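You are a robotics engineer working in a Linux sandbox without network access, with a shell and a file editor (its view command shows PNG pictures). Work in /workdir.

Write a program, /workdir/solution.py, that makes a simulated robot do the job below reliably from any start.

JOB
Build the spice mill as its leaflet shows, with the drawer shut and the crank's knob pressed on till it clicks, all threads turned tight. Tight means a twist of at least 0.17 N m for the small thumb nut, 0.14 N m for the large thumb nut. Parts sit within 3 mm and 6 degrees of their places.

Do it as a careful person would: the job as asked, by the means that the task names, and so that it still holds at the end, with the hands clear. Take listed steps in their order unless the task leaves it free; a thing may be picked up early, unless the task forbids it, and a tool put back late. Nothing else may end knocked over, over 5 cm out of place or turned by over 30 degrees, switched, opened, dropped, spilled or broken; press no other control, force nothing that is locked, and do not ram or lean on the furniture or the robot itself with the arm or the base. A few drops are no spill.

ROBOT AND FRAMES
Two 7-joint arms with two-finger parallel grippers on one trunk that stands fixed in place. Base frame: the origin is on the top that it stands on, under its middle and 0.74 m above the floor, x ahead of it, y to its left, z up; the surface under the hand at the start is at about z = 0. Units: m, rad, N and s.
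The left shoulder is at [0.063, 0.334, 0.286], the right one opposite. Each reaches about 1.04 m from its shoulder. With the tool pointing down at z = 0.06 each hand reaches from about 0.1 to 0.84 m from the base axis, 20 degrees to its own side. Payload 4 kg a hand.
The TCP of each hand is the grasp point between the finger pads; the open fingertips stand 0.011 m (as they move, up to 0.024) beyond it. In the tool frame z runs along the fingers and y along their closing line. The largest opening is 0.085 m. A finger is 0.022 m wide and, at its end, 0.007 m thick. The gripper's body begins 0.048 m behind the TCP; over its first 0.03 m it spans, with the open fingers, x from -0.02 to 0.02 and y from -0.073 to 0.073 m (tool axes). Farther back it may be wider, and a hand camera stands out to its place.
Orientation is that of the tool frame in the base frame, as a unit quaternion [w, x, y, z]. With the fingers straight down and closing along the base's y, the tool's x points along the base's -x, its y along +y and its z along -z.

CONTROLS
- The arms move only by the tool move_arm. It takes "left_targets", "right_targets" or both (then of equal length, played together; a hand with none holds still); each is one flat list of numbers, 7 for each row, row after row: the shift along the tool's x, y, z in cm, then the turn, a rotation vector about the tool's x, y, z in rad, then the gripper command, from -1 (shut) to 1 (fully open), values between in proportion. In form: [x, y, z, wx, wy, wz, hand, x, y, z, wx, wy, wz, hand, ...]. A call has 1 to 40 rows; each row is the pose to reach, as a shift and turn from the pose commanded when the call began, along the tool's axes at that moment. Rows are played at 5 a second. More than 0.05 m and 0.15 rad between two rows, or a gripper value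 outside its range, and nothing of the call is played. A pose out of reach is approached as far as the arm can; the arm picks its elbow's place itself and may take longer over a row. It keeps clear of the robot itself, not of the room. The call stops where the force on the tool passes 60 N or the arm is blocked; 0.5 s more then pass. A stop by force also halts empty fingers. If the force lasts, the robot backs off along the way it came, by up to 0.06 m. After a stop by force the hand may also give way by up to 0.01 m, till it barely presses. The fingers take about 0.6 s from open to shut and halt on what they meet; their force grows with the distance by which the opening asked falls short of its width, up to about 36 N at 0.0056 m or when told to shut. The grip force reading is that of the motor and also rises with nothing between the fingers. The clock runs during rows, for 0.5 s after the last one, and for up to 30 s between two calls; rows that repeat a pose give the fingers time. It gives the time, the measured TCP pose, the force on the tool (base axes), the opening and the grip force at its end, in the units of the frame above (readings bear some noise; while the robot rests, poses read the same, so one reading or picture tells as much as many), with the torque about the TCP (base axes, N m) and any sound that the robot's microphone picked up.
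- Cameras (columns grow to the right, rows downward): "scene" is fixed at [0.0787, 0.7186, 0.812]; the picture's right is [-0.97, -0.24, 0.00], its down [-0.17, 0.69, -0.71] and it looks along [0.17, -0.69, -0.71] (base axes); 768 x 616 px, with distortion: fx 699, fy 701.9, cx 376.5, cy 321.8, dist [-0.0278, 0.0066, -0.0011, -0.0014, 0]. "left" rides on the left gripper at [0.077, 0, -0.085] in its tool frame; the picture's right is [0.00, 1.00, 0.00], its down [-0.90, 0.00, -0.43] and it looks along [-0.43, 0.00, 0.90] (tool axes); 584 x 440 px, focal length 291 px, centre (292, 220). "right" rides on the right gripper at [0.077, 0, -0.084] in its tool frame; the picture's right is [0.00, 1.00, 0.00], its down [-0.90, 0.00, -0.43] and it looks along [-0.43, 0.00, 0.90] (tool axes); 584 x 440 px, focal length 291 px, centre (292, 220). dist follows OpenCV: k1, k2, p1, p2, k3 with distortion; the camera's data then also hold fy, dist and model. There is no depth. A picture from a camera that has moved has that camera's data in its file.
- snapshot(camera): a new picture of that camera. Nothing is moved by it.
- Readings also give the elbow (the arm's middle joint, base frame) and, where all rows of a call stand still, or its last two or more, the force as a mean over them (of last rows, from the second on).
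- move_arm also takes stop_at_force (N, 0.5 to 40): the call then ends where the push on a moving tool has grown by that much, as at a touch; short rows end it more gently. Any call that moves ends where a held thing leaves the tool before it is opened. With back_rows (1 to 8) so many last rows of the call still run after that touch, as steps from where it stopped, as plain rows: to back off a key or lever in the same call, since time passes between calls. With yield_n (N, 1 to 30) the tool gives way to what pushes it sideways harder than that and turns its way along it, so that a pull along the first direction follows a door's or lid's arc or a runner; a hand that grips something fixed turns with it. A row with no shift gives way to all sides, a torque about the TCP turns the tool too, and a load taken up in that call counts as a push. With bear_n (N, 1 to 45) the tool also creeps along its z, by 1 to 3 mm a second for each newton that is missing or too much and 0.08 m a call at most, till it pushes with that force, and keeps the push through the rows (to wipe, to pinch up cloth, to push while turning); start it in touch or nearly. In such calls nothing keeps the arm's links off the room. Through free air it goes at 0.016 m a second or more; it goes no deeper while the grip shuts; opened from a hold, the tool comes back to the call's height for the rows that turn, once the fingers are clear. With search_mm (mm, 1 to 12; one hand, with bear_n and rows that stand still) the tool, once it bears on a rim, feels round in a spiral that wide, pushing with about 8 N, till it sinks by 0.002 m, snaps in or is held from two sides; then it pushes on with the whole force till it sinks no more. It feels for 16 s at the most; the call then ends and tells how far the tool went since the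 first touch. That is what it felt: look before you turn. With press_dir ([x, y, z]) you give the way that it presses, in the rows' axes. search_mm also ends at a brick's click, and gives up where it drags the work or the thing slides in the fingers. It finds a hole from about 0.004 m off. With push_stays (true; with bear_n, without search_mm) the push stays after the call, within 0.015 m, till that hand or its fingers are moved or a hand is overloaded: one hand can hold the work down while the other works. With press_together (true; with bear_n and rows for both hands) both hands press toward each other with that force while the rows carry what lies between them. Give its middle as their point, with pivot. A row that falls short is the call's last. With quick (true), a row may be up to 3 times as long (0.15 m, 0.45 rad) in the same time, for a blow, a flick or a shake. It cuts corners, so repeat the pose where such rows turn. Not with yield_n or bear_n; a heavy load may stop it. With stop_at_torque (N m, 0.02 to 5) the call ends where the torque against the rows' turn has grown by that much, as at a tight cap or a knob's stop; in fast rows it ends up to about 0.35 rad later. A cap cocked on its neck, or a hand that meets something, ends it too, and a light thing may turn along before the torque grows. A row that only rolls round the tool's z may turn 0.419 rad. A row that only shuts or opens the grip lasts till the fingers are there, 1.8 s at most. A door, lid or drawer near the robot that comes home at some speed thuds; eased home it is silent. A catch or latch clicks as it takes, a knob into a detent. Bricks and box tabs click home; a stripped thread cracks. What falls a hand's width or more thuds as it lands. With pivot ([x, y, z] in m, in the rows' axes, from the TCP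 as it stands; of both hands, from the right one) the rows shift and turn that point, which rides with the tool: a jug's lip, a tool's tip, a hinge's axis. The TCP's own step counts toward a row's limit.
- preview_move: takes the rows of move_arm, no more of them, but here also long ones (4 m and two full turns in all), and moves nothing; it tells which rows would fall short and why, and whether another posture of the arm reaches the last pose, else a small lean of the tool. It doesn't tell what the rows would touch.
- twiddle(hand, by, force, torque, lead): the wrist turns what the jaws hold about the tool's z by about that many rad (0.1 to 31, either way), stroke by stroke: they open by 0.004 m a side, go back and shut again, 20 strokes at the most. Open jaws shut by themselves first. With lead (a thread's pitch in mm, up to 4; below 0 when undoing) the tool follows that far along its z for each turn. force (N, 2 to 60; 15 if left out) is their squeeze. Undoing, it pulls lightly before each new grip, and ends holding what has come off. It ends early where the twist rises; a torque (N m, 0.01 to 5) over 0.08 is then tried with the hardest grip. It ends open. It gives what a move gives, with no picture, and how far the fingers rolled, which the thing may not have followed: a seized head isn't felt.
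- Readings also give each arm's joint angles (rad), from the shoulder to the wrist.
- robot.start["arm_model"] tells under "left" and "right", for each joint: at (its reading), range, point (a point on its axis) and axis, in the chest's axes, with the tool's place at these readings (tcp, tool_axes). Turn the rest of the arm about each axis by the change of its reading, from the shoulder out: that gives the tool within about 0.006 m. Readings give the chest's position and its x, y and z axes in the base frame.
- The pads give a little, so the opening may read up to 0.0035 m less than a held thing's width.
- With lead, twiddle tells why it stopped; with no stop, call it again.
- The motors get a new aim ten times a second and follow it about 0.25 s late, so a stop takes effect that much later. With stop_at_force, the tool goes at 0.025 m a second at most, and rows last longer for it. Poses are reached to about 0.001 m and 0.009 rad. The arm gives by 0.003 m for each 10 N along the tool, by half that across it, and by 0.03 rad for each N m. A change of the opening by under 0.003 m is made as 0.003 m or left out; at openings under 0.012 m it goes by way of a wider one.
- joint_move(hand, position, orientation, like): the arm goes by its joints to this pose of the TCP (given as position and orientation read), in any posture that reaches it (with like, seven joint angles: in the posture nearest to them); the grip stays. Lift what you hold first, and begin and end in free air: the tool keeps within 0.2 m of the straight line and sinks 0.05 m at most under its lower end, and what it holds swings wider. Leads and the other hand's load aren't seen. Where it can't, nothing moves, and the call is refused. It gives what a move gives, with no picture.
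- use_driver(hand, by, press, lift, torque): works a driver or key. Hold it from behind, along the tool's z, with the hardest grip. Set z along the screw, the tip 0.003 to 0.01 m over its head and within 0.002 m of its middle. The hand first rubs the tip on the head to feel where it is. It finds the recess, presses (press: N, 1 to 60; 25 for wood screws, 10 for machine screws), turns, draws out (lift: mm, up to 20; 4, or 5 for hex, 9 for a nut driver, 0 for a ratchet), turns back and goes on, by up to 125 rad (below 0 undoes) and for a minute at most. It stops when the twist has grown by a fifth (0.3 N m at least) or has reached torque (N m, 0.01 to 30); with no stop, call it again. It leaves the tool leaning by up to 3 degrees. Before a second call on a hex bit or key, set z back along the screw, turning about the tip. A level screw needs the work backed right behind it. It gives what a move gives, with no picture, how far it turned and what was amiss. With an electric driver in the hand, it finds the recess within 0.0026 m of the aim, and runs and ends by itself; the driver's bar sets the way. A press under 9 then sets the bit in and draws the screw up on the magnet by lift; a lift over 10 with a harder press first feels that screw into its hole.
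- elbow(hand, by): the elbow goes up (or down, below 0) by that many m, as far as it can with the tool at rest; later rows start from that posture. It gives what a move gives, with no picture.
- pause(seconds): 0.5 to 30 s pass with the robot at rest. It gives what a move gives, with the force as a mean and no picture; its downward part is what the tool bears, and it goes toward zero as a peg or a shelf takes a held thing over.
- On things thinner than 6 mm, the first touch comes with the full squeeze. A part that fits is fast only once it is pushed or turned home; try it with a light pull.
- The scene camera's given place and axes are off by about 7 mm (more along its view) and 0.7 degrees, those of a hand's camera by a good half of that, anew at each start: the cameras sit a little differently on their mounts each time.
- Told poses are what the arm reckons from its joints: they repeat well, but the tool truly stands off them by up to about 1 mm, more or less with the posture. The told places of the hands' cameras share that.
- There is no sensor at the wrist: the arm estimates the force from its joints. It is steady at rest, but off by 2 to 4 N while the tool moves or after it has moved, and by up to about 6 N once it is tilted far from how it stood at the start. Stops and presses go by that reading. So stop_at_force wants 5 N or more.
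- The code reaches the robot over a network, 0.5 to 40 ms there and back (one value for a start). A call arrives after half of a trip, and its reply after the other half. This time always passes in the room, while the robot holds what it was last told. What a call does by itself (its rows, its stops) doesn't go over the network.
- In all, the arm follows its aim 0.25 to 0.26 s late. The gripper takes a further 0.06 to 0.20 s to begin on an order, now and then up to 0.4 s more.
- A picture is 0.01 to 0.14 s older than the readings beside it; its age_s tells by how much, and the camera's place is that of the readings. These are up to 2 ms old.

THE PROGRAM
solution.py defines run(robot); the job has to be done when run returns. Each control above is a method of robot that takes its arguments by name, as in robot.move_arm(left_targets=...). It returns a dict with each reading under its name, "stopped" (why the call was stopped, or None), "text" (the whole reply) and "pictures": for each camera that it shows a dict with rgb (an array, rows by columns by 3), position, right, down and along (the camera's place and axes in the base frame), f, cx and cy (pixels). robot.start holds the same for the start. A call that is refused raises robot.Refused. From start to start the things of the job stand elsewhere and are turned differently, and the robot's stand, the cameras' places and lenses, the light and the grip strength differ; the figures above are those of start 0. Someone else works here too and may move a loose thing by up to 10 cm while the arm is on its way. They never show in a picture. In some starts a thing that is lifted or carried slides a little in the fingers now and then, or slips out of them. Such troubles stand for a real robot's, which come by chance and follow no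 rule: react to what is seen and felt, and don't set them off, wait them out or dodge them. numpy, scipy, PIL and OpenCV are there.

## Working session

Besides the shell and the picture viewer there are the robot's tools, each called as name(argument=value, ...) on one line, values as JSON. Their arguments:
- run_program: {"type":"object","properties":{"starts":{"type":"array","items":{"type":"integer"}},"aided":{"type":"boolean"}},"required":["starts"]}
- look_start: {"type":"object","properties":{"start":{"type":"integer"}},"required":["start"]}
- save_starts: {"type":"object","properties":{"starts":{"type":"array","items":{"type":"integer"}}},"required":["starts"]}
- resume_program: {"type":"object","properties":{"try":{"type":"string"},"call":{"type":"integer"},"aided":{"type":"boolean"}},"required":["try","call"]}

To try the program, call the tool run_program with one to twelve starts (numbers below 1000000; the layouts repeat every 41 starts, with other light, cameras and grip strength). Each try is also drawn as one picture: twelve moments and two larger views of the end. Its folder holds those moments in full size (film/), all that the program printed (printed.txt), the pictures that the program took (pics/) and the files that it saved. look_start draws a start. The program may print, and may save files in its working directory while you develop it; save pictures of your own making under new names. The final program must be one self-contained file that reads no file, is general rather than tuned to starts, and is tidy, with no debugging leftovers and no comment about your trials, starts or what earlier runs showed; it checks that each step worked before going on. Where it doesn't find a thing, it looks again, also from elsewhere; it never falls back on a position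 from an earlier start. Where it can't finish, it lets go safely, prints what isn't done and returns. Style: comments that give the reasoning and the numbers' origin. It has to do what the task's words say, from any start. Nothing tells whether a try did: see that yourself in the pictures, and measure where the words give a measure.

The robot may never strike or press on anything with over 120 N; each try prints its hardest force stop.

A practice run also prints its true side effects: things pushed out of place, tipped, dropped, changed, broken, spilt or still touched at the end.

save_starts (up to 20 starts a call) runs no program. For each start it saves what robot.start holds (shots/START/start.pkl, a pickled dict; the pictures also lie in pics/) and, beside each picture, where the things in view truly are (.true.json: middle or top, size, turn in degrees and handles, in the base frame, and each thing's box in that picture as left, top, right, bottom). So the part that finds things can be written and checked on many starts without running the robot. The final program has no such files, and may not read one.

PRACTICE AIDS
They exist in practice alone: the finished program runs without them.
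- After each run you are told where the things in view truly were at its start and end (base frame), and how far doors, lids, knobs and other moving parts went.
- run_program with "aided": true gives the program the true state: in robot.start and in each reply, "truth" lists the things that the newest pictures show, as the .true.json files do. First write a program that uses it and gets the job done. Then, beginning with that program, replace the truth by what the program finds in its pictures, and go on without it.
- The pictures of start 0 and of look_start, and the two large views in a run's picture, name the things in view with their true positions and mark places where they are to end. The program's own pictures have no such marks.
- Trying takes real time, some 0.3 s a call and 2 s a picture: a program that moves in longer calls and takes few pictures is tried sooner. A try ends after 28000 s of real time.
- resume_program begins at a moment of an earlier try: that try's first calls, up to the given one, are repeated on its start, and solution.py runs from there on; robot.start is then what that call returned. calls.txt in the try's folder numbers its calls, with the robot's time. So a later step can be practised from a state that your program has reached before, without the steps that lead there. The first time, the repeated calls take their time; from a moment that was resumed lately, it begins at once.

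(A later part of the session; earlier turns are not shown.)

run_program(starts=[42,43,44,45,46,47,48,49,50,51,52,53], aided=true)

```text
start 42: the program ran to its end; ended at 1605 s after 443 calls; force stops 0; side effects: none; picture: runs/032_start42/film.png
truly, at the start (base frame, m): mill drawer middle [0.146, 0.227, 0.019], turned 160.0 degrees; lower burr middle [0.24, -0.236, 0.007], turned -178.0 degrees; copper bush middle [0.299, -0.232, 0.005], turned -71.0 degrees; upper burr middle [0.262, -0.15, 0.051], turned 43.0 degrees; green burr ring middle [0.369, -0.294, 0.018], turned 95.0 degrees; hopper middle [0.409, 0.164, 0.023], turned 89.0 degrees; pillar middle [0.271, -0.292, 0.018], turned -3.0 degrees; red fibre washer middle [0.192, 0.097, 0.004], turned -78.0 degrees; pillar middle [0.512, -0.133, 0.018], turned -123.0 degrees; red fibre washer middle [0.31, 0.088, 0.004], turned -49.0 degrees; hopper lid middle [0.288, -0.034, 0.011], turned 82.0 degrees; crank middle [0.512, -0.055, 0.014], turned -26.0 degrees; steel collar middle [0.191, -0.366, 0.004], turned -161.0 degrees; small thumb nut middle [0.211, -0.075, 0.007], turned -99.0 degrees; small thumb nut middle [0.207, 0.007, 0.007], turned 17.0 degrees; large thumb nut middle [0.463, -0.374, 0.007], turned -159.0 degrees
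truly, at the end (base frame, m): mill drawer middle [0.385, -0.107, 0.031], turned -90.0 degrees; copper bush middle [0.395, -0.107, 0.085], turned -77.0 degrees; green burr ring middle [0.395, -0.108, 0.084], turned 98.0 degrees; hopper middle [0.395, -0.107, 0.125], turned 90.0 degrees; pillar middle [0.395, -0.029, 0.084], turned -2.0 degrees; red fibre washer middle [0.395, -0.029, 0.114], turned -109.0 degrees; pillar middle [0.395, -0.185, 0.084], turned -121.0 degrees; red fibre washer middle [0.395, -0.185, 0.114], turned -80.0 degrees; hopper lid middle [0.395, -0.108, 0.153], turned 80.0 degrees; crank middle [0.395, -0.148, 0.18], turned -91.0 degrees; steel collar middle [0.395, -0.107, 0.187], turned -172.0 degrees; small thumb nut middle [0.395, -0.029, 0.125], turned -91.0 degrees; small thumb nut middle [0.395, -0.185, 0.125], turned 9.0 degrees; large thumb nut middle [0.395, -0.107, 0.199], turned -144.0 degrees; crank knob middle [0.394, -0.193, 0.19], turned 103.0 degrees; spice mill leaflet middle [0.679, -0.131, 0.133], turned -90.0 degrees
t 1605 mishaps 0 hunts 0 aside 2

start 43: the program ran to its end; ended at 1431 s after 433 calls; force stops 0; side effects: none; picture: runs/032_start43/film.png
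truly, at the start (base frame, m): mill drawer middle [0.205, 0.179, 0.019], turned 119.0 degrees; lower burr middle [0.126, -0.064, 0.007], turned -112.0 degrees; copper bush middle [0.23, -0.274, 0.005], turned 21.0 degrees; upper burr middle [0.382, -0.271, 0.051], turned -132.0 degrees; green burr ring middle [0.037, -0.166, 0.018], turned -141.0 degrees; hopper middle [0.384, 0.241, 0.023], turned -61.0 degrees; pillar middle [0.246, -0.137, 0.018], turned 126.0 degrees; red fibre washer middle [0.202, 0.076, 0.004], turned 53.0 degrees; pillar middle [0.253, -0.372, 0.018], turned 140.0 degrees; red fibre washer middle [0.58, 0.169, 0.004], turned -119.0 degrees; hopper lid middle [0.231, -0.016, 0.011], turned 20.0 degrees; crank middle [0.455, -0.045, 0.014], turned 134.0 degrees; steel collar middle [0.175, -0.149, 0.004], turned -50.0 degrees; small thumb nut middle [0.224, 0.274, 0.007], turned 73.0 degrees; small thumb nut middle [0.474, 0.073, 0.007], turned -108.0 degrees; large thumb nut middle [0.45, -0.149, 0.007], turned 55.0 degrees
truly, at the end (base frame, m): mill drawer middle [0.335, -0.057, 0.031], turned -90.0 degrees; copper bush middle [0.345, -0.057, 0.085], turned 21.0 degrees; upper burr middle [0.345, -0.057, 0.132], turned -90.0 degrees; green burr ring middle [0.344, -0.057, 0.084], turned -144.0 degrees; hopper middle [0.344, -0.057, 0.125], turned -90.0 degrees; pillar middle [0.345, -0.135, 0.084], turned 107.0 degrees; red fibre washer middle [0.345, -0.135, 0.114], turned 50.0 degrees; pillar middle [0.345, 0.02, 0.084], turned 142.0 degrees; red fibre washer middle [0.345, 0.021, 0.114], turned -166.0 degrees; hopper lid middle [0.345, -0.057, 0.153], turned 22.0 degrees; crank middle [0.345, -0.098, 0.18], turned -90.0 degrees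; steel collar middle [0.345, -0.057, 0.187], turned -55.0 degrees; small thumb nut middle [0.345, -0.135, 0.125], turned 83.0 degrees; small thumb nut middle [0.345, 0.021, 0.125], turned -102.0 degrees; large thumb nut middle [0.345, -0.057, 0.199], turned -60.0 degrees; crank knob middle [0.345, -0.143, 0.19], turned 92.0 degrees
t 1431 mishaps 0 hunts 1 aside 2

start 44: the program ran to its end; ended at 1531 s after 432 calls; force stops 0; side effects: none; picture: runs/032_start44/film.png
truly, at the start (base frame, m): mill drawer middle [0.072, 0.157, 0.019], turned -128.0 degrees; lower burr middle [0.227, -0.377, 0.007], turned 10.0 degrees; copper bush middle [0.396, -0.384, 0.005], turned -70.0 degrees; upper burr middle [0.229, -0.127, 0.051], turned 128.0 degrees; green burr ring middle [0.257, -0.28, 0.018], turned 178.0 degrees; hopper middle [0.362, 0.152, 0.023], turned -116.0 degrees; pillar middle [0.129, -0.087, 0.018], turned -83.0 degrees; red fibre washer middle [0.324, -0.174, 0.004], turned -73.0 degrees; pillar middle [0.136, -0.412, 0.018], turned -179.0 degrees; red fibre washer middle [0.5, -0.012, 0.004], turned -146.0 degrees; hopper lid middle [0.512, 0.07, 0.011], turned -90.0 degrees; crank middle [0.374, -0.29, 0.014], turned 124.0 degrees; steel collar middle [0.5, -0.14, 0.004], turned -67.0 degrees; small thumb nut middle [0.138, -0.005, 0.007], turned 163.0 degrees; small thumb nut middle [0.283, -0.008, 0.007], turned 169.0 degrees; large thumb nut middle [0.297, -0.403, 0.007], turned 3.0 degrees
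truly, at the end (base frame, m): mill drawer middle [0.385, -0.107, 0.031], turned -90.0 degrees; copper bush middle [0.395, -0.107, 0.085], turned -51.0 degrees; green burr ring middle [0.396, -0.107, 0.084], turned 177.0 degrees; hopper middle [0.395, -0.107, 0.125], turned -90.0 degrees; pillar middle [0.395, -0.185, 0.084], turned -72.0 degrees; red fibre washer middle [0.395, -0.029, 0.114], turned -135.0 degrees; pillar middle [0.395, -0.029, 0.084], turned 164.0 degrees; red fibre washer middle [0.395, -0.185, 0.114], turned -146.0 degrees; hopper lid middle [0.394, -0.107, 0.153], turned -90.0 degrees; crank middle [0.395, -0.148, 0.18], turned -90.0 degrees; steel collar middle [0.395, -0.107, 0.187], turned -74.0 degrees; small thumb nut middle [0.395, -0.029, 0.125], turned -147.0 degrees; small thumb nut middle [0.395, -0.185, 0.125], turned 177.0 degrees; large thumb nut middle [0.395, -0.107, 0.199], turned -13.0 degrees; crank knob middle [0.395, -0.193, 0.19], turned 89.0 degrees; spice mill leaflet middle [0.673, -0.049, 0.133], turned -91.0 degrees
t 1531 mishaps 0 hunts 0 aside 2

start 45: the program ran to its end; ended at 1504 s after 430 calls; force stops 0; side effects: none; picture: runs/032_start45/film.png
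truly, at the start (base frame, m): mill drawer middle [0.451, 0.074, 0.019], turned 81.0 degrees; lower burr middle [0.293, -0.423, 0.007], turned 49.0 degrees; copper bush middle [0.4, -0.308, 0.005], turned 69.0 degrees; upper burr middle [0.637, -0.418, 0.051], turned -119.0 degrees; green burr ring middle [0.128, -0.248, 0.018], turned 101.0 degrees; hopper middle [0.193, -0.039, 0.023], turned -46.0 degrees; pillar middle [0.499, -0.054, 0.018], turned -119.0 degrees; red fibre washer middle [0.366, 0.08, 0.004], turned 81.0 degrees; pillar middle [0.521, -0.421, 0.018], turned -55.0 degrees; red fibre washer middle [0.488, 0.198, 0.004], turned -88.0 degrees; hopper lid middle [0.501, -0.183, 0.011], turned -154.0 degrees; crank middle [0.213, -0.203, 0.014], turned -77.0 degrees; steel collar middle [0.307, -0.166, 0.004], turned 140.0 degrees; small thumb nut middle [0.378, 0.171, 0.007], turned 53.0 degrees; small thumb nut middle [0.125, 0.172, 0.007], turned -41.0 degrees; large thumb nut middle [0.46, -0.352, 0.007], turned 117.0 degrees
truly, at the end (base frame, m): mill drawer middle [0.385, -0.107, 0.031], turned -90.0 degrees; copper bush middle [0.395, -0.107, 0.085], turned 73.0 degrees; upper burr middle [0.395, -0.107, 0.132], turned -90.0 degrees; green burr ring middle [0.395, -0.107, 0.084], turned 106.0 degrees; hopper middle [0.395, -0.107, 0.125], turned -90.0 degrees; pillar middle [0.394, -0.029, 0.084], turned -121.0 degrees; red fibre washer middle [0.395, -0.029, 0.114], turned 59.0 degrees; pillar middle [0.395, -0.185, 0.084], turned -69.0 degrees; red fibre washer middle [0.395, -0.186, 0.114], turned -90.0 degrees; hopper lid middle [0.395, -0.107, 0.153], turned -155.0 degrees; crank middle [0.395, -0.148, 0.18], turned -90.0 degrees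; steel collar middle [0.395, -0.107, 0.187], turned 127.0 degrees; small thumb nut middle [0.395, -0.029, 0.125], turned 62.0 degrees; small thumb nut middle [0.395, -0.185, 0.125], turned -36.0 degrees; large thumb nut middle [0.395, -0.107, 0.199], turned 139.0 degrees; crank knob middle [0.395, -0.193, 0.19], turned -180.0 degrees
t 1504 mishaps 1 hunts 1 aside 1

start 46: the program ran to its end; ended at 1618 s after 489 calls; force stops 0; side effects: none; picture: runs/032_start46/film.png
truly, at the start (base frame, m): mill drawer middle [0.104, 0.221, 0.019], turned 11.0 degrees; lower burr middle [0.157, -0.187, 0.007], turned -15.0 degrees; copper bush middle [0.428, -0.167, 0.005], turned -66.0 degrees; upper burr middle [0.529, -0.318, 0.051], turned -50.0 degrees; green burr ring middle [0.224, -0.037, 0.018], turned -109.0 degrees; hopper middle [0.35, 0.178, 0.023], turned -90.0 degrees; pillar middle [0.264, -0.187, 0.018], turned 74.0 degrees; red fibre washer middle [0.201, 0.182, 0.004], turned -22.0 degrees; pillar middle [0.444, 0.03, 0.018], turned 40.0 degrees; red fibre washer middle [0.258, 0.096, 0.004], turned 93.0 degrees; hopper lid middle [0.179, 0.091, 0.011], turned -92.0 degrees; crank middle [0.393, -0.296, 0.014], turned -110.0 degrees; steel collar middle [0.161, -0.299, 0.004], turned -44.0 degrees; small thumb nut middle [0.45, 0.292, 0.007], turned -95.0 degrees; small thumb nut middle [0.444, 0.121, 0.007], turned -51.0 degrees; large thumb nut middle [0.509, -0.398, 0.007], turned -99.0 degrees
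truly, at the end (base frame, m): mill drawer middle [0.335, -0.057, 0.031], turned -90.0 degrees; copper bush middle [0.345, -0.057, 0.085], turned -62.0 degrees; upper burr middle [0.345, -0.057, 0.132], turned -90.0 degrees; green burr ring middle [0.345, -0.057, 0.084], turned -112.0 degrees; hopper middle [0.345, -0.056, 0.125], turned -90.0 degrees; pillar middle [0.345, 0.021, 0.084], turned 73.0 degrees; red fibre washer middle [0.345, -0.135, 0.114], turned -57.0 degrees; pillar middle [0.345, -0.135, 0.084], turned 39.0 degrees; red fibre washer middle [0.345, 0.021, 0.114], turned 97.0 degrees; hopper lid middle [0.346, -0.057, 0.153], turned -94.0 degrees; crank middle [0.345, -0.098, 0.18], turned -90.0 degrees; steel collar middle [0.345, -0.057, 0.187], turned -49.0 degrees; small thumb nut middle [0.345, 0.021, 0.125], turned -90.0 degrees; small thumb nut middle [0.345, -0.135, 0.125], turned -45.0 degrees; large thumb nut middle [0.345, -0.057, 0.199], turned -91.0 degrees; crank knob middle [0.345, -0.143, 0.19], turned 146.0 degrees
t 1618 mishaps 1 hunts 1 aside 5

start 47: the program ran to its end; ended at 1441 s after 430 calls; force stops 0; side effects: none; picture: runs/032_start47/film.png
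truly, at the start (base frame, m): mill drawer middle [0.111, 0.174, 0.019], turned 13.0 degrees; lower burr middle [0.433, -0.039, 0.007], turned 170.0 degrees; copper bush middle [0.214, -0.391, 0.005], turned -84.0 degrees; upper burr middle [0.029, -0.126, 0.051], turned -112.0 degrees; green burr ring middle [0.184, -0.324, 0.018], turned 32.0 degrees; hopper middle [0.394, 0.258, 0.023], turned -101.0 degrees; pillar middle [0.144, -0.235, 0.018], turned 64.0 degrees; red fibre washer middle [0.259, 0.005, 0.004], turned 122.0 degrees; pillar middle [0.344, -0.266, 0.018], turned -129.0 degrees; red fibre washer middle [0.292, 0.135, 0.004], turned -38.0 degrees; hopper lid middle [0.127, 0.048, 0.011], turned -73.0 degrees; crank middle [0.176, -0.137, 0.014], turned 59.0 degrees; steel collar middle [0.354, -0.22, 0.004], turned -116.0 degrees; small thumb nut middle [0.43, 0.02, 0.007], turned -147.0 degrees; small thumb nut middle [0.215, 0.307, 0.007], turned 87.0 degrees; large thumb nut middle [0.409, -0.25, 0.007], turned 118.0 degrees
truly, at the end (base frame, m): mill drawer middle [0.335, -0.057, 0.031], turned -90.0 degrees; lower burr middle [0.345, -0.057, 0.073], turned 156.0 degrees; green burr ring middle [0.345, -0.057, 0.084], turned 28.0 degrees; hopper middle [0.345, -0.058, 0.125], turned -90.0 degrees; pillar middle [0.345, 0.021, 0.084], turned 64.0 degrees; red fibre washer middle [0.345, 0.021, 0.114], turned 64.0 degrees; pillar middle [0.345, -0.136, 0.084], turned -131.0 degrees; red fibre washer middle [0.344, -0.135, 0.114], turned -74.0 degrees; hopper lid middle [0.345, -0.058, 0.153], turned -73.0 degrees; crank middle [0.345, -0.098, 0.18], turned -91.0 degrees; steel collar middle [0.345, -0.057, 0.187], turned -133.0 degrees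; small thumb nut middle [0.345, 0.021, 0.125], turned 24.0 degrees; small thumb nut middle [0.345, -0.135, 0.125], turned 122.0 degrees; large thumb nut middle [0.345, -0.057, 0.199], turned 137.0 degrees; crank knob middle [0.344, -0.143, 0.19], turned 149.0 degrees; spice mill leaflet middle [0.591, -0.027, 0.133], turned -96.0 degrees
t 1441 mishaps 0 hunts 0 aside 2

start 48: the program ran to its end; ended at 1528 s after 428 calls; force stops 0; side effects: none; picture: runs/032_start48/film.png
truly, at the start (base frame, m): mill drawer middle [0.207, -0.055, 0.019], turned 27.0 degrees; lower burr middle [0.28, -0.412, 0.007], turned 33.0 degrees; copper bush middle [0.39, -0.478, 0.005], turned 113.0 degrees; upper burr middle [0.621, -0.578, 0.051], turned 160.0 degrees; green burr ring middle [0.126, -0.555, 0.018], turned -47.0 degrees; hopper middle [0.463, -0.055, 0.023], turned -113.0 degrees; pillar middle [0.499, -0.505, 0.018], turned -79.0 degrees; red fibre washer middle [0.526, -0.247, 0.004], turned -78.0 degrees; pillar middle [0.088, -0.409, 0.018], turned 102.0 degrees; hopper lid middle [0.274, -0.208, 0.011], turned -110.0 degrees; crank middle [0.182, -0.384, 0.014], turned -110.0 degrees; steel collar middle [0.259, -0.314, 0.004], turned 82.0 degrees; small thumb nut middle [0.492, -0.3, 0.007], turned -179.0 degrees; small thumb nut middle [0.182, -0.234, 0.007], turned 15.0 degrees; large thumb nut middle [0.4, -0.594, 0.007], turned 88.0 degrees; crank knob middle [0.34, -0.515, 0.013], turned 165.0 degrees
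truly, at the end (base frame, m): mill drawer middle [0.385, -0.308, 0.031], turned -90.0 degrees; lower burr middle [0.395, -0.307, 0.073], turned 32.0 degrees; copper bush middle [0.395, -0.307, 0.085], turned 113.0 degrees; upper burr middle [0.395, -0.307, 0.132], turned -180.0 degrees; green burr ring middle [0.395, -0.307, 0.084], turned -45.0 degrees; hopper middle [0.395, -0.307, 0.125], turned 90.0 degrees; pillar middle [0.395, -0.385, 0.084], turned -79.0 degrees; red fibre washer middle [0.395, -0.385, 0.114], turned -106.0 degrees; pillar middle [0.395, -0.229, 0.084], turned 145.0 degrees; red fibre washer middle [0.395, -0.229, 0.114], turned 146.0 degrees; hopper lid middle [0.395, -0.307, 0.153], turned -110.0 degrees; crank middle [0.395, -0.348, 0.18], turned -90.0 degrees; steel collar middle [0.395, -0.307, 0.187], turned 76.0 degrees; small thumb nut middle [0.395, -0.385, 0.125], turned -36.0 degrees; small thumb nut middle [0.395, -0.229, 0.125], turned 27.0 degrees; large thumb nut middle [0.395, -0.307, 0.199], turned -141.0 degrees
t 1528 mishaps 1 hunts 1 aside 1

start 49: the program ran to its end; ended at 577 s after 171 calls; force stops 0; side effects: none; picture: runs/032_start49/film.png
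truly, at the start (base frame, m): mill drawer middle [0.229, -0.102, 0.019], turned 15.0 degrees; lower burr middle [0.449, -0.311, 0.007], turned 171.0 degrees; copper bush middle [0.172, -0.245, 0.005], turned -160.0 degrees; upper burr middle [0.526, -0.206, 0.051], turned -165.0 degrees; green burr ring middle [0.516, -0.077, 0.018], turned 174.0 degrees; hopper middle [0.397, 0.121, 0.023], turned -91.0 degrees; pillar middle [0.259, -0.257, 0.018], turned 37.0 degrees; red fibre washer middle [0.235, 0.148, 0.004], turned 15.0 degrees; pillar middle [0.301, -0.4, 0.018], turned -1.0 degrees; red fibre washer middle [0.149, 0.072, 0.004], turned -124.0 degrees; hopper lid middle [0.533, 0.205, 0.011], turned 83.0 degrees; crank middle [0.199, -0.386, 0.014], turned 139.0 degrees; steel collar middle [0.454, -0.414, 0.004], turned 119.0 degrees; small thumb nut middle [0.376, 0.247, 0.007], turned -69.0 degrees; small thumb nut middle [0.51, 0.062, 0.007], turned 99.0 degrees; large thumb nut middle [0.294, -0.204, 0.007], turned -150.0 degrees
truly, at the end (base frame, m): mill drawer middle [0.385, -0.106, 0.031], turned -90.0 degrees; lower burr middle [0.395, -0.107, 0.073], turned 172.0 degrees; copper bush middle [0.395, -0.107, 0.085], turned -161.0 degrees; upper burr middle [0.57, -0.124, 0.016], turned 23.0 degrees; green burr ring middle [0.515, -0.075, 0.018], turned 175.0 degrees; hopper middle [0.397, 0.121, 0.023], turned -91.0 degrees; pillar middle [0.259, -0.257, 0.018], turned 37.0 degrees; red fibre washer middle [0.235, 0.148, 0.004], turned 15.0 degrees; pillar middle [0.301, -0.4, 0.018], turned -1.0 degrees; red fibre washer middle [0.149, 0.072, 0.004], turned -124.0 degrees; hopper lid middle [0.533, 0.205, 0.011], turned 83.0 degrees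; crank middle [0.199, -0.386, 0.014], turned 139.0 degrees; steel collar middle [0.454, -0.414, 0.004], turned 119.0 degrees; small thumb nut middle [0.376, 0.247, 0.007], turned -69.0 degrees; small thumb nut middle [0.51, 0.062, 0.007], turned 99.0 degrees; large thumb nut middle [0.294, -0.204, 0.007], turned -150.0 degrees
Stopped: the upper burr is not to be found
Not done: upper burr, pillar, pillar, burr ring, hopper, washer, washer, small thumb nut, small thumb nut, lid, crank, collar, large thumb nut, knob
t 577 mishaps 2 hunts 2 aside 0

start 50: the program ran to its end; ended at 1516 s after 443 calls; force stops 0; side effects: none; picture: runs/032_start50/film.png
truly, at the start (base frame, m): mill drawer middle [0.27, -0.024, 0.019], turned -106.0 degrees; lower burr middle [0.458, -0.358, 0.007], turned -150.0 degrees; copper bush middle [0.141, 0.001, 0.005], turned -52.0 degrees; upper burr middle [0.524, -0.15, 0.051], turned 55.0 degrees; green burr ring middle [0.355, -0.377, 0.018], turned 135.0 degrees; hopper middle [0.439, 0.177, 0.023], turned 31.0 degrees; pillar middle [0.28, -0.357, 0.018], turned -19.0 degrees; red fibre washer middle [0.244, -0.117, 0.004], turned -93.0 degrees; pillar middle [0.518, -0.294, 0.018], turned -164.0 degrees; red fibre washer middle [0.214, 0.167, 0.004], turned 49.0 degrees; hopper lid middle [0.511, -0.009, 0.011], turned -145.0 degrees; crank middle [0.095, -0.155, 0.014], turned -125.0 degrees; steel collar middle [0.194, -0.152, 0.004], turned -62.0 degrees; small thumb nut middle [0.292, -0.137, 0.007], turned -92.0 degrees; small thumb nut middle [0.313, 0.118, 0.007], turned 99.0 degrees; large thumb nut middle [0.489, -0.222, 0.007], turned 124.0 degrees
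truly, at the end (base frame, m): mill drawer middle [0.385, -0.107, 0.031], turned -90.0 degrees; lower burr middle [0.395, -0.107, 0.073], turned -151.0 degrees; upper burr middle [0.395, -0.107, 0.132], turned 91.0 degrees; green burr ring middle [0.394, -0.107, 0.084], turned 148.0 degrees; hopper middle [0.395, -0.107, 0.125], turned -90.0 degrees; pillar middle [0.395, -0.029, 0.084], turned -6.0 degrees; red fibre washer middle [0.395, -0.029, 0.114], turned -100.0 degrees; pillar middle [0.395, -0.185, 0.084], turned -166.0 degrees; red fibre washer middle [0.395, -0.185, 0.114], turned 14.0 degrees; hopper lid middle [0.395, -0.107, 0.153], turned -147.0 degrees; crank middle [0.395, -0.148, 0.18], turned -90.0 degrees; steel collar middle [0.395, -0.107, 0.187], turned -72.0 degrees; small thumb nut middle [0.395, -0.029, 0.125], turned -83.0 degrees; small thumb nut middle [0.395, -0.185, 0.125], turned 108.0 degrees; large thumb nut middle [0.395, -0.107, 0.199], turned 164.0 degrees; crank knob middle [0.395, -0.193, 0.19], turned 135.0 degrees
t 1516 mishaps 1 hunts 1 aside 2

start 51: the program ran to its end; ended at 1560 s after 448 calls; force stops 0; side effects: none; picture: runs/032_start51/film.png
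truly, at the start (base frame, m): mill drawer middle [0.273, -0.519, 0.019], turned 23.0 degrees; lower burr middle [0.191, -0.307, 0.007], turned -99.0 degrees; copper bush middle [0.449, -0.554, 0.005], turned -176.0 degrees; upper burr middle [0.406, -0.714, 0.051], turned -24.0 degrees; green burr ring middle [0.429, -0.625, 0.018], turned -68.0 degrees; hopper middle [0.484, -0.088, 0.023], turned -157.0 degrees; pillar middle [0.265, -0.63, 0.018], turned 35.0 degrees; red fibre washer middle [0.312, -0.27, 0.004], turned -103.0 degrees; pillar middle [0.245, -0.713, 0.018], turned -13.0 degrees; hopper lid middle [0.494, -0.226, 0.011], turned -75.0 degrees; crank middle [0.135, -0.418, 0.014], turned 82.0 degrees; steel collar middle [0.086, -0.71, 0.004], turned -113.0 degrees; small thumb nut middle [0.483, -0.509, 0.007], turned -129.0 degrees; small thumb nut middle [0.225, -0.152, 0.007], turned 101.0 degrees; large thumb nut middle [0.172, -0.512, 0.007], turned 60.0 degrees; crank knob middle [0.488, -0.38, 0.013], turned 147.0 degrees
truly, at the end (base frame, m): mill drawer middle [0.385, -0.407, 0.031], turned -90.0 degrees; green burr ring middle [0.394, -0.408, 0.084], turned -70.0 degrees; hopper middle [0.395, -0.407, 0.125], turned -90.0 degrees; pillar middle [0.395, -0.33, 0.084], turned 33.0 degrees; red fibre washer middle [0.395, -0.486, 0.114], turned -134.0 degrees; pillar middle [0.395, -0.485, 0.084], turned -14.0 degrees; red fibre washer middle [0.395, -0.329, 0.114], turned -152.0 degrees; hopper lid middle [0.394, -0.407, 0.153], turned -78.0 degrees; crank middle [0.395, -0.448, 0.18], turned -91.0 degrees; steel collar middle [0.395, -0.407, 0.187], turned -114.0 degrees; small thumb nut middle [0.395, -0.485, 0.125], turned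 164.0 degrees; small thumb nut middle [0.395, -0.329, 0.125], turned 128.0 degrees; large thumb nut middle [0.395, -0.407, 0.199], turned 66.0 degrees; crank knob middle [0.394, -0.493, 0.19], turned -117.0 degrees; spice mill leaflet middle [0.679, -0.407, 0.133], turned -90.0 degrees
t 1560 mishaps 1 hunts 1 aside 2

start 52: the program ran to its end; ended at 1501 s after 425 calls; force stops 0; side effects: none; picture: runs/032_start52/film.png
truly, at the start (base frame, m): mill drawer middle [0.21, 0.177, 0.019], turned 28.0 degrees; lower burr middle [0.212, -0.022, 0.007], turned -61.0 degrees; copper bush middle [0.29, 0.118, 0.005], turned -129.0 degrees; upper burr middle [0.479, -0.09, 0.051], turned 37.0 degrees; green burr ring middle [0.422, -0.211, 0.018], turned -149.0 degrees; hopper middle [0.426, 0.224, 0.023], turned -118.0 degrees; pillar middle [0.418, -0.103, 0.018], turned 6.0 degrees; red fibre washer middle [0.252, -0.12, 0.004], turned 9.0 degrees; pillar middle [0.376, -0.29, 0.018], turned 105.0 degrees; red fibre washer middle [0.133, 0.037, 0.004], turned 78.0 degrees; hopper lid middle [0.464, 0.009, 0.011], turned -164.0 degrees; crank middle [0.428, -0.323, 0.014], turned -94.0 degrees; steel collar middle [0.326, -0.273, 0.004], turned 10.0 degrees; small thumb nut middle [0.19, 0.276, 0.007], turned 25.0 degrees; small thumb nut middle [0.199, 0.058, 0.007], turned 43.0 degrees; large thumb nut middle [0.13, -0.252, 0.007], turned 180.0 degrees
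truly, at the end (base frame, m): mill drawer middle [0.335, -0.057, 0.031], turned -90.0 degrees; copper bush middle [0.345, -0.057, 0.085], turned -130.0 degrees; upper burr middle [0.345, -0.057, 0.132], turned 1.0 degrees; green burr ring middle [0.346, -0.057, 0.084], turned -149.0 degrees; hopper middle [0.345, -0.057, 0.125], turned -90.0 degrees; pillar middle [0.345, 0.02, 0.084], turned -38.0 degrees; red fibre washer middle [0.345, 0.021, 0.114], turned -22.0 degrees; pillar middle [0.345, -0.135, 0.084], turned 108.0 degrees; red fibre washer middle [0.345, -0.135, 0.114], turned 3.0 degrees; hopper lid middle [0.345, -0.057, 0.153], turned -162.0 degrees; crank middle [0.345, -0.098, 0.18], turned -90.0 degrees; steel collar middle [0.345, -0.057, 0.187], turned 4.0 degrees; small thumb nut middle [0.345, 0.021, 0.125], turned -14.0 degrees; small thumb nut middle [0.345, -0.135, 0.125], turned 50.0 degrees; large thumb nut middle [0.345, -0.057, 0.199], turned 163.0 degrees; crank knob middle [0.345, -0.143, 0.19], turned -63.0 degrees
t 1501 mishaps 0 hunts 0 aside 2

start 53: the program ran to its end; ended at 292 s after 127 calls; force stops 0; side effects: none; picture: runs/032_start53/film.png
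truly, at the start (base frame, m): mill drawer middle [0.194, 0.116, 0.019], turned -89.0 degrees; lower burr middle [0.265, -0.221, 0.007], turned -159.0 degrees; copper bush middle [0.222, -0.388, 0.005], turned 162.0 degrees; upper burr middle [0.483, -0.051, 0.051], turned -30.0 degrees; green burr ring middle [0.198, -0.003, 0.018], turned -101.0 degrees; hopper middle [0.324, 0.179, 0.023], turned -84.0 degrees; pillar middle [0.189, -0.304, 0.018], turned 138.0 degrees; red fibre washer middle [0.085, -0.089, 0.004], turned 166.0 degrees; pillar middle [0.244, -0.082, 0.018], turned 126.0 degrees; red fibre washer middle [0.256, 0.345, 0.004], turned -141.0 degrees; hopper lid middle [0.451, 0.176, 0.011], turned -76.0 degrees; crank middle [0.15, -0.162, 0.014], turned 159.0 degrees; steel collar middle [0.413, -0.322, 0.004], turned -147.0 degrees; small thumb nut middle [0.176, -0.091, 0.007], turned 76.0 degrees; small thumb nut middle [0.237, 0.2, 0.007], turned 141.0 degrees; large thumb nut middle [0.038, -0.188, 0.007], turned 32.0 degrees
truly, at the end (base frame, m): mill drawer middle [0.335, -0.057, 0.031], turned -90.0 degrees; lower burr middle [0.345, -0.057, 0.073], turned -159.0 degrees; copper bush middle [0.406, -0.096, 0.009], turned 165.0 degrees; upper burr middle [0.483, -0.051, 0.051], turned -30.0 degrees; green burr ring middle [0.11, -0.002, 0.018], turned -101.0 degrees; hopper middle [0.324, 0.179, 0.023], turned -84.0 degrees; pillar middle [0.189, -0.304, 0.018], turned 138.0 degrees; red fibre washer middle [0.085, -0.089, 0.004], turned 166.0 degrees; pillar middle [0.444, -0.237, 0.018], turned 127.0 degrees; red fibre washer middle [0.256, 0.345, 0.004], turned -141.0 degrees; hopper lid middle [0.451, 0.176, 0.011], turned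 -76.0 degrees; crank middle [0.15, -0.162, 0.014], turned 159.0 degrees; steel collar middle [0.413, -0.322, 0.004], turned -147.0 degrees; small thumb nut middle [0.176, -0.091, 0.007], turned 76.0 degrees; small thumb nut middle [0.237, 0.2, 0.007], turned 141.0 degrees; large thumb nut middle [0.038, -0.188, 0.007], turned 32.0 degrees
Stopped: the copper bush did not go on: stopped in row 7 (right hand): the arm was blocked (hand on something outside); the commanded pose is now the measured one
Not done: copper bush, upper burr, pillar, pillar, burr ring, hopper, washer, washer, small thumb nut, small thumb nut, lid, crank, collar, large thumb nut, knob
t 292 mishaps 20 hunts 1 aside 2
```

```bash
cd /workdir
n=$(grep -n "place upper burr" runs/032_start49/log.txt | head -1| cut -d: -f1); sed -n "$n,\$p" runs/032_start49/log.txt | grep -v "joint_move\|n1 err" | sed -E 's/ q\[[^]]*\]//; s/\{.hand.*\}//; s/\|\|.*//' | cut -c1-200 | tr '\n' '~' | sed -E 's/ PIC~  / /g' | tr '~' '\n'
```

```text
==== 3 place upper burr call 86 t 237
  87 t239.6 move_arm  [402.4, -112.4, 289.8] yaw 2.347 lean -0.002 n11 err [0.4, -0.2, -0.2] 0.004 F[-0.3, -0.1, -2.0] g29.5  
MOVE upper burr seat cost 0.05 hold 14.0 from [527.8, -205.5, 111.0] yaw -2.866 lean 0.000 to [396.4, -106.7, 192.0] yaw -3.141 lean 0.000
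  89 t246.4 move_arm  [527.1, -205.1, 171.0] yaw -2.871 lean 0.000 n8 err [-0.7, 0.4, -0.0] 0.004 F[1.1, 0.0, -0.6] g25.5  
  90 PIC
refit upper burr q 0.66 moved [-0.0, -0.7, 0.0] 0.005 
  91 t247.5 move_arm  [528.1, -205.7, 171.1] yaw -2.871 lean 0.000 n2 err [0.3, 0.5, 0.1] 0.001 F[1.1, 0.7, -1.4] g25.5  
  92 t251.0 move_arm {'stop_at_force': 10} [528.4, -206.0, 110.2] yaw -2.871 lean 0.000 n15 err [0.6, 0.2, -0.8] 0.001 F[0.5, -0.6, -1.0] g25.5  
  94 t253.1 move_arm  [528.7, -206.0, 130.8] yaw -2.871 lean 0.000 n2 err [0.9, 0.2, -0.2] 0.001 F[1.2, 0.3, -6.3] g14.0  
  95 t254.3 move_arm  [527.3, -205.9, 230.4] yaw -2.871 lean 0.002 n13 err [130.9, -99.2, -130.6] 0.270 F[2.0, 1.3, -0.3] g0.0  stopped in row 3 (right hand): the held thing left the tool; the command
MISHAP Slip: stopped in row 3 (right hand): the held thing left the tool; the commanded pose is now the measured one
  97 t256.9 move_arm  [449.8, -206.2, 290.3] yaw -2.871 lean 0.002 n6 err [-0.2, -0.3, 0.3] 0.002 F[1.7, 1.3, -0.7] g26.0  
HUNT upper burr [526.8, -206.1, 119.0] yaw 0.270 up [-0.002, -0.002, 1.0]
  100 103 PIC
search upper burr floor 0.000 q 0.52 [564.4, -173.1, 24.9] yaw 1.418 up [0.15, 0.973, -0.174] (7.5s)
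search upper burr floor 0.066 q 0.15 [376.5, 0.1, 90.9] yaw -1.595 up [-0.023, -0.985, -0.174] (3.3s)
  106 PIC
search upper burr floor 0.000 q 0.47 [565.1, -173.3, 24.9] yaw 1.400 up [0.167, 0.971, -0.174] (12.2s)
search upper burr floor 0.066 q 0.16 [389.2, -10.9, 90.9] yaw 1.054 up [0.487, 0.856, -0.174] (6.1s)
  109 112 115 118 121 124 PIC
search upper burr floor 0.000 q 0.33 [671.0, 135.1, 24.9] yaw -2.683 up [-0.883, -0.436, -0.174] (33.8s)
search upper burr floor 0.066 q 0.14 [450.1, -8.1, 90.9] yaw -1.606 up [-0.035, -0.984, -0.174] (19.7s)
search upper burr floor 0.000 q 0.47 [565.1, -173.3, 24.9] yaw 1.400 up [0.167, 0.971, -0.174] (12.2s)
search upper burr floor 0.066 q 0.16 [389.2, -10.9, 90.9] yaw 1.054 up [0.487, 0.856, -0.174] (6.2s)
MISHAP Mishap: there is no way to take the upper burr
  125 t396.1 move_arm  [280.2, 163.3, 289.9] yaw -2.843 lean 0.002 n4 err [0.2, -0.2, -0.1] 0.002 F[0.2, 0.3, -1.2] g85.3  
HUNT upper burr [565.1, -173.3, 24.9] yaw 1.400 up [0.167, 0.971, -0.174]
  128 131 PIC
search upper burr floor 0.000 q 0.31 [564.8, -173.2, 24.9] yaw 1.402 up [0.165, 0.971, -0.174] (7.4s)
search upper burr floor 0.066 q 0.17 [433.1, -187.4, 90.9] yaw 1.574 up [-0.003, 0.985, -0.174] (3.6s)
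  134 PIC
search upper burr floor 0.000 q 0.25 [564.7, -173.3, 24.9] yaw 1.385 up [0.182, 0.968, -0.174] (11.9s)
search upper burr floor 0.066 q 0.18 [348.1, -147.7, 90.9] yaw -2.258 up [-0.625, -0.761, -0.174] (5.3s)
  137 140 143 146 149 152 PIC
search upper burr floor 0.000 q 0.31 [253.9, 302.1, 24.9] yaw 1.575 up [-0.004, 0.985, -0.174] (34.6s)
search upper burr floor 0.066 q 0.15 [450.5, 3.8, 90.9] yaw -1.604 up [-0.033, -0.984, -0.174] (17.8s)
search upper burr floor 0.000 q 0.25 [564.7, -173.3, 24.9] yaw 1.385 up [0.182, 0.968, -0.174] (12.0s)
search upper burr floor 0.066 q 0.18 [348.1, -147.7, 90.9] yaw -2.258 up [-0.625, -0.761, -0.174] (5.3s)
search upper burr floor 0.000 q 0.31 [253.9, 302.1, 24.9] yaw 1.575 up [-0.004, 0.985, -0.174] (34.9s)
search upper burr floor 0.066 q 0.15 [450.5, 3.8, 90.9] yaw -1.604 up [-0.033, -0.984, -0.174] (17.7s)
  155 158 161 164 167 170 PIC
search upper burr floor 0.000 q 0.30 [563.6, -174.1, 24.9] yaw 1.285 up [0.278, 0.945, -0.174] (60.2s)
search upper burr floor 0.066 q 0.14 [449.8, -170.3, 90.9] yaw 1.600 up [-0.029, 0.984, -0.174] (22.9s)
search upper burr floor 0.000 q 0.40 [564.7, -173.3, 24.9] yaw 1.385 up [0.182, 0.968, -0.174] (12.2s)
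search upper burr floor 0.066 q 0.18 [348.1, -147.7, 90.9] yaw -2.258 up [-0.625, -0.761, -0.174] (5.6s)
search upper burr floor 0.000 q 0.30 [563.6, -174.1, 24.9] yaw 1.285 up [0.278, 0.945, -0.174] (58.7s)
search upper burr floor 0.066 q 0.14 [449.8, -170.3, 90.9] yaw 1.600 up [-0.029, 0.984, -0.174] (22.2s)
  171 t577.0 move_arm  [280.2, 163.2, 290.2] yaw 2.543 lean 0.000 n4 err [0.2, 0.0, 0.2] 0.002 F[0.9, 1.7, 0.4] g85.3  
END 577.0
```

```bash
cd /workdir && n=$(grep -n "place copper" runs/032_start53/log.txt | head -1| cut -d: -f1); sed -n "$n,+44p" runs/032_start53/log.txt | sed -E 's/\{.hand.*\}//; s/\|\|.*//; s/; the commanded.*//' | cut -c1-260
```

```text
==== 2 place copper bush call 95 t 227
  96 t230.0 move_arm  [347.0, -62.2, 290.1] yaw 1.825 lean -0.003 n12 err [0.8, -0.1, 0.1] 0.004 F[-0.7, 1.1, 1.0] g57.1 q[0.9, 0.2, 0.2, 1.7, -0.0, 1.3, -2.0]  
MOVE copper bush seat cost 2.80 hold 18.0 from [224.9, -378.0, 26.4] yaw -1.833 lean -0.800 to [347.8, -47.3, 106.7] yaw -1.829 lean -0.800
  97 t240.3 joint_move  [279.6, -318.9, 290.3] yaw -1.837 lean 0.004 F[0.4, 0.1, 1.6] g57.1 q[0.1, -0.2, 0.0, 2.1, 0.0, 1.2, 1.3]  
  98 t244.0 move_arm  [225.4, -378.4, 86.4] yaw -1.831 lean -0.804 n16 err [0.5, -0.4, 0.0] 0.005 F[1.0, -0.5, 1.5] g30.5 q[0.4, 0.7, -0.3, 2.4, 0.7, 0.9, -0.1]  
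  99 PIC
refit copper bush q 0.77 moved [0.4, 0.3, 0.0] 0.097 
  100 t245.1 move_arm  [225.4, -377.8, 86.5] yaw -1.831 lean -0.803 n2 err [0.1, -0.2, 0.1] 0.003 F[1.5, -1.1, 0.6] g30.0 q[0.4, 0.7, -0.3, 2.4, 0.7, 0.9, -0.1]  
  101 t248.6 move_arm {'stop_at_force': 10} [225.5, -377.6, 25.8] yaw -1.833 lean -0.803 n15 err [0.2, 0.0, -0.6] 0.003 F[0.7, -0.8, 2.0] g30.0 q[0.5, 0.9, -0.2, 2.4, 0.9, 0.8, -0.3]  
  102 t249.5 move_arm  [225.5, -377.6, 25.9] yaw -1.831 lean -0.803 n1 err [0.2, 0.0, -0.5] 0.003 F[0.7, -0.7, 2.2] g17.9 q[0.5, 0.9, -0.2, 2.4, 0.9, 0.8, -0.3]  
  103 t250.4 move_arm  [225.7, -378.3, 46.2] yaw -1.833 lean -0.803 n2 err [0.4, -0.7, -0.2] 0.003 F[0.5, -1.6, -0.6] g17.9 q[0.5, 0.8, -0.2, 2.4, 0.8, 0.8, -0.2]  
  104 t254.6 move_arm  [346.1, -54.4, 198.0] yaw -1.831 lean -0.821 n18 err [-1.7, -7.1, 1.3] 0.022 F[-2.6, -17.9, 6.5] g17.1 q[0.8, 0.9, -0.3, 1.2, 0.4, 1.9, 0.1]  
  105 t255.5 move_arm  [347.8, -47.9, 196.3] yaw -1.825 lean -0.806 n2 err [-0.0, -0.6, -0.4] 0.008 F[-1.9, -19.7, 3.5] g8.1 q[0.8, 0.9, -0.3, 1.1, 0.4, 1.9, 0.2] thud 
  106 t257.1 move_arm  [347.9, -48.0, 196.4] yaw -1.821 lean -0.803 n3 err [0.1, -0.8, -44.2] 0.010 F[0.9, -3.5, 2.6] g8.1 q[0.8, 0.9, -0.3, 1.1, 0.4, 1.9, 0.2]  stopped in row 3 (right hand): the arm was blocked (hand on something outside)
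MISHAP Mishap: stopped in row 3 (right hand): the arm was blocked (hand on something outside)
  107 t258.6 move_arm  [347.4, -50.9, 198.8] yaw -1.815 lean -0.610 n14 err [122.5, 327.1, -27.6] 0.192 F[0.2, -4.0, 2.0] g8.1 q[0.7, 0.8, -0.4, 1.3, 0.4, 1.7, 0.2]  stopped in row 5 (right hand): the arm was blocked (hand on something outside)
MISHAP Mishap: stopped in row 5 (right hand): the arm was blocked (hand on something outside)
  108 t260.3 move_arm  [347.7, -49.7, 199.7] yaw -1.818 lean -0.624 n15 err [122.8, 328.3, -26.7] 0.178 F[-1.1, -2.8, 2.3] g8.1 q[0.7, 0.8, -0.4, 1.3, 0.4, 1.7, 0.2]  stopped in row 6 (right hand): the arm was blocked (hand on something outside)
MISHAP Mishap: stopped in row 6 (right hand): the arm was blocked (hand on something outside)
  109 t261.9 move_arm  [347.7, -49.2, 200.8] yaw -1.817 lean -0.612 n15 err [122.8, 328.8, -25.6] 0.190 F[-0.7, 0.2, 1.6] g8.1 q[0.7, 0.8, -0.4, 1.3, 0.4, 1.7, 0.2]  stopped in row 6 (right hand): the arm was blocked (hand on something outside)
MISHAP Mishap: stopped in row 6 (right hand): the arm was blocked (hand on something outside)
  110 t263.6 move_arm  [347.8, -48.5, 201.7] yaw -1.818 lean -0.616 n15 err [122.9, 329.5, -24.7] 0.185 F[-0.1, 0.1, 1.8] g8.1 q[0.8, 0.8, -0.3, 1.3, 0.4, 1.7, 0.2]  stopped in row 6 (right hand): the arm was blocked (hand on something outside)
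MISHAP Mishap: stopped in row 6 (right hand): the arm was blocked (hand on something outside)
  111 t265.3 move_arm  [347.9, -48.4, 202.4] yaw -1.819 lean -0.610 n15 err [123.0, 329.6, -24.0] 0.191 F[0.8, -0.3, -1.0] g8.1 q[0.8, 0.8, -0.3, 1.3, 0.4, 1.7, 0.2]  stopped in row 6 (right hand): the arm was blocked (hand on something outside)
MISHAP Mishap: stopped in row 6 (right hand): the arm was blocked (hand on something outside)
  112 t267.0 move_arm  [348.0, -48.3, 203.0] yaw -1.813 lean -0.607 n15 err [123.1, 329.7, -23.4] 0.195 F[1.0, -0.4, 1.4] g8.1 q[0.8, 0.8, -0.3, 1.3, 0.3, 1.7, 0.2]  stopped in row 6 (right hand): the arm was blocked (hand on something outside)
MISHAP Mishap: stopped in row 6 (right hand): the arm was blocked (hand on something outside)
  113 t268.7 move_arm  [348.1, -48.1, 203.5] yaw -1.815 lean -0.614 n15 err [123.2, 329.9, -22.9] 0.189 F[0.8, -1.9, -0.1] g8.1 q[0.8, 0.8, -0.3, 1.3, 0.3, 1.7, 0.2]  stopped in row 6 (right hand): the arm was blocked (hand on something outside)
MISHAP Mishap: stopped in row 6 (right hand): the arm was blocked (hand on something outside)
  114 t270.4 move_arm  [348.1, -48.1, 204.3] yaw -1.818 lean -0.602 n15 err [123.2, 329.9, -22.1] 0.200 F[-0.7, -1.5, 1.0] g8.1 q[0.8, 0.7, -0.2, 1.3, 0.3, 1.7, 0.3]  stopped in row 6 (right hand): the arm was blocked (hand on something outside)
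MISHAP Mishap: stopped in row 6 (right hand): the arm was blocked (hand on something outside)
  115 t272.1 move_arm  [348.1, -47.8, 204.7] yaw -1.814 lean -0.612 n15 err [123.2, 330.2, -21.7] 0.190 F[1.0, -0.5, 0.6] g8.1 q[0.8, 0.8, -0.2, 1.3, 0.3, 1.7, 0.3]  stopped in row 6 (right hand): the arm was blocked (hand on something outside)
MISHAP Mishap: stopped in row 6 (right hand): the arm was blocked (hand on something outside)
  116 t273.8 move_arm  [348.1, -48.0, 205.1] yaw -1.815 lean -0.604 n15 err [123.2, 330.0, -21.3] 0.199 F[0.7, -0.6, 0.2] g8.1 q[0.8, 0.7, -0.2, 1.3, 0.3, 1.7, 0.3]  stopped in row 6 (right hand): the arm was blocked (hand on something outside)
MISHAP Mishap: stopped in row 6 (right hand): the arm was blocked (hand on something outside)
  117 t275.5 move_arm  [348.2, -47.7, 205.5] yaw -1.815 lean -0.612 n15 err [123.3, 330.3, -20.9] 0.190 F[0.4, -0.2, 1.1] g8.1 q[0.9, 0.7, -0.1, 1.3, 0.3, 1.7, 0.3]  stopped in row 6 (right hand): the arm was blocked (hand on something outside)
MISHAP Mishap: stopped in row 6 (right hand): the arm was blocked (hand on something outside)
  118 t277.2 move_arm  [348.5, -47.7, 206.4] yaw -1.824 lean -0.605 n15 err [123.6, 330.3, -20.0] 0.198 F[-0.1, -0.4, 1.3] g8.1 q[0.9, 0.7, -0.1, 1.3, 0.2, 1.7, 0.3]  stopped in row 6 (right hand): the arm was blocked (hand on something outside)
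MISHAP Mishap: stopped in row 6 (right hand): the arm was blocked (hand on something outside)
  119 t278.9 move_arm  [348.3, -47.2, 207.2] yaw -1.815 lean -0.607 n15 err [123.4, 330.8, -19.2] 0.196 F[0.5, 0.1, 0.5] g8.1 q[0.9, 0.7, -0.1, 1.3, 0.2, 1.7, 0.3]  stopped in row 6 (right hand): the arm was blocked (hand on something outside)
MISHAP Mishap: stopped in row 6 (right hand): the arm was blocked (hand on something outside)
  120 t280.6 move_arm  [348.4, -47.3, 207.6] yaw -1.814 lean -0.604 n15 err [123.5, 330.7, -18.8] 0.199 F[0.6, 0.0, 2.1] g8.1 q[0.9, 0.7, -0.0, 1.3, 0.2, 1.7, 0.4]  stopped in row 6 (right hand): the arm was blocked (hand on something outside)
MISHAP Mishap: stopped in row 6 (right hand): the arm was blocked (hand on something outside)
  121 t282.4 move_arm  [348.4, -47.0, 207.9] yaw -1.815 lean -0.615 n15 err [123.5, 331.0, -18.5] 0.188 F[1.3, -1.1, 0.6] g8.1 q[0.9, 0.7, -0.0, 1.3, 0.2, 1.7, 0.4]  stopped in row 6 (right hand): the arm was blocked (hand on something outside)
MISHAP Mishap: stopped in row 6 (right hand): the arm was blocked (hand on something outside)
```

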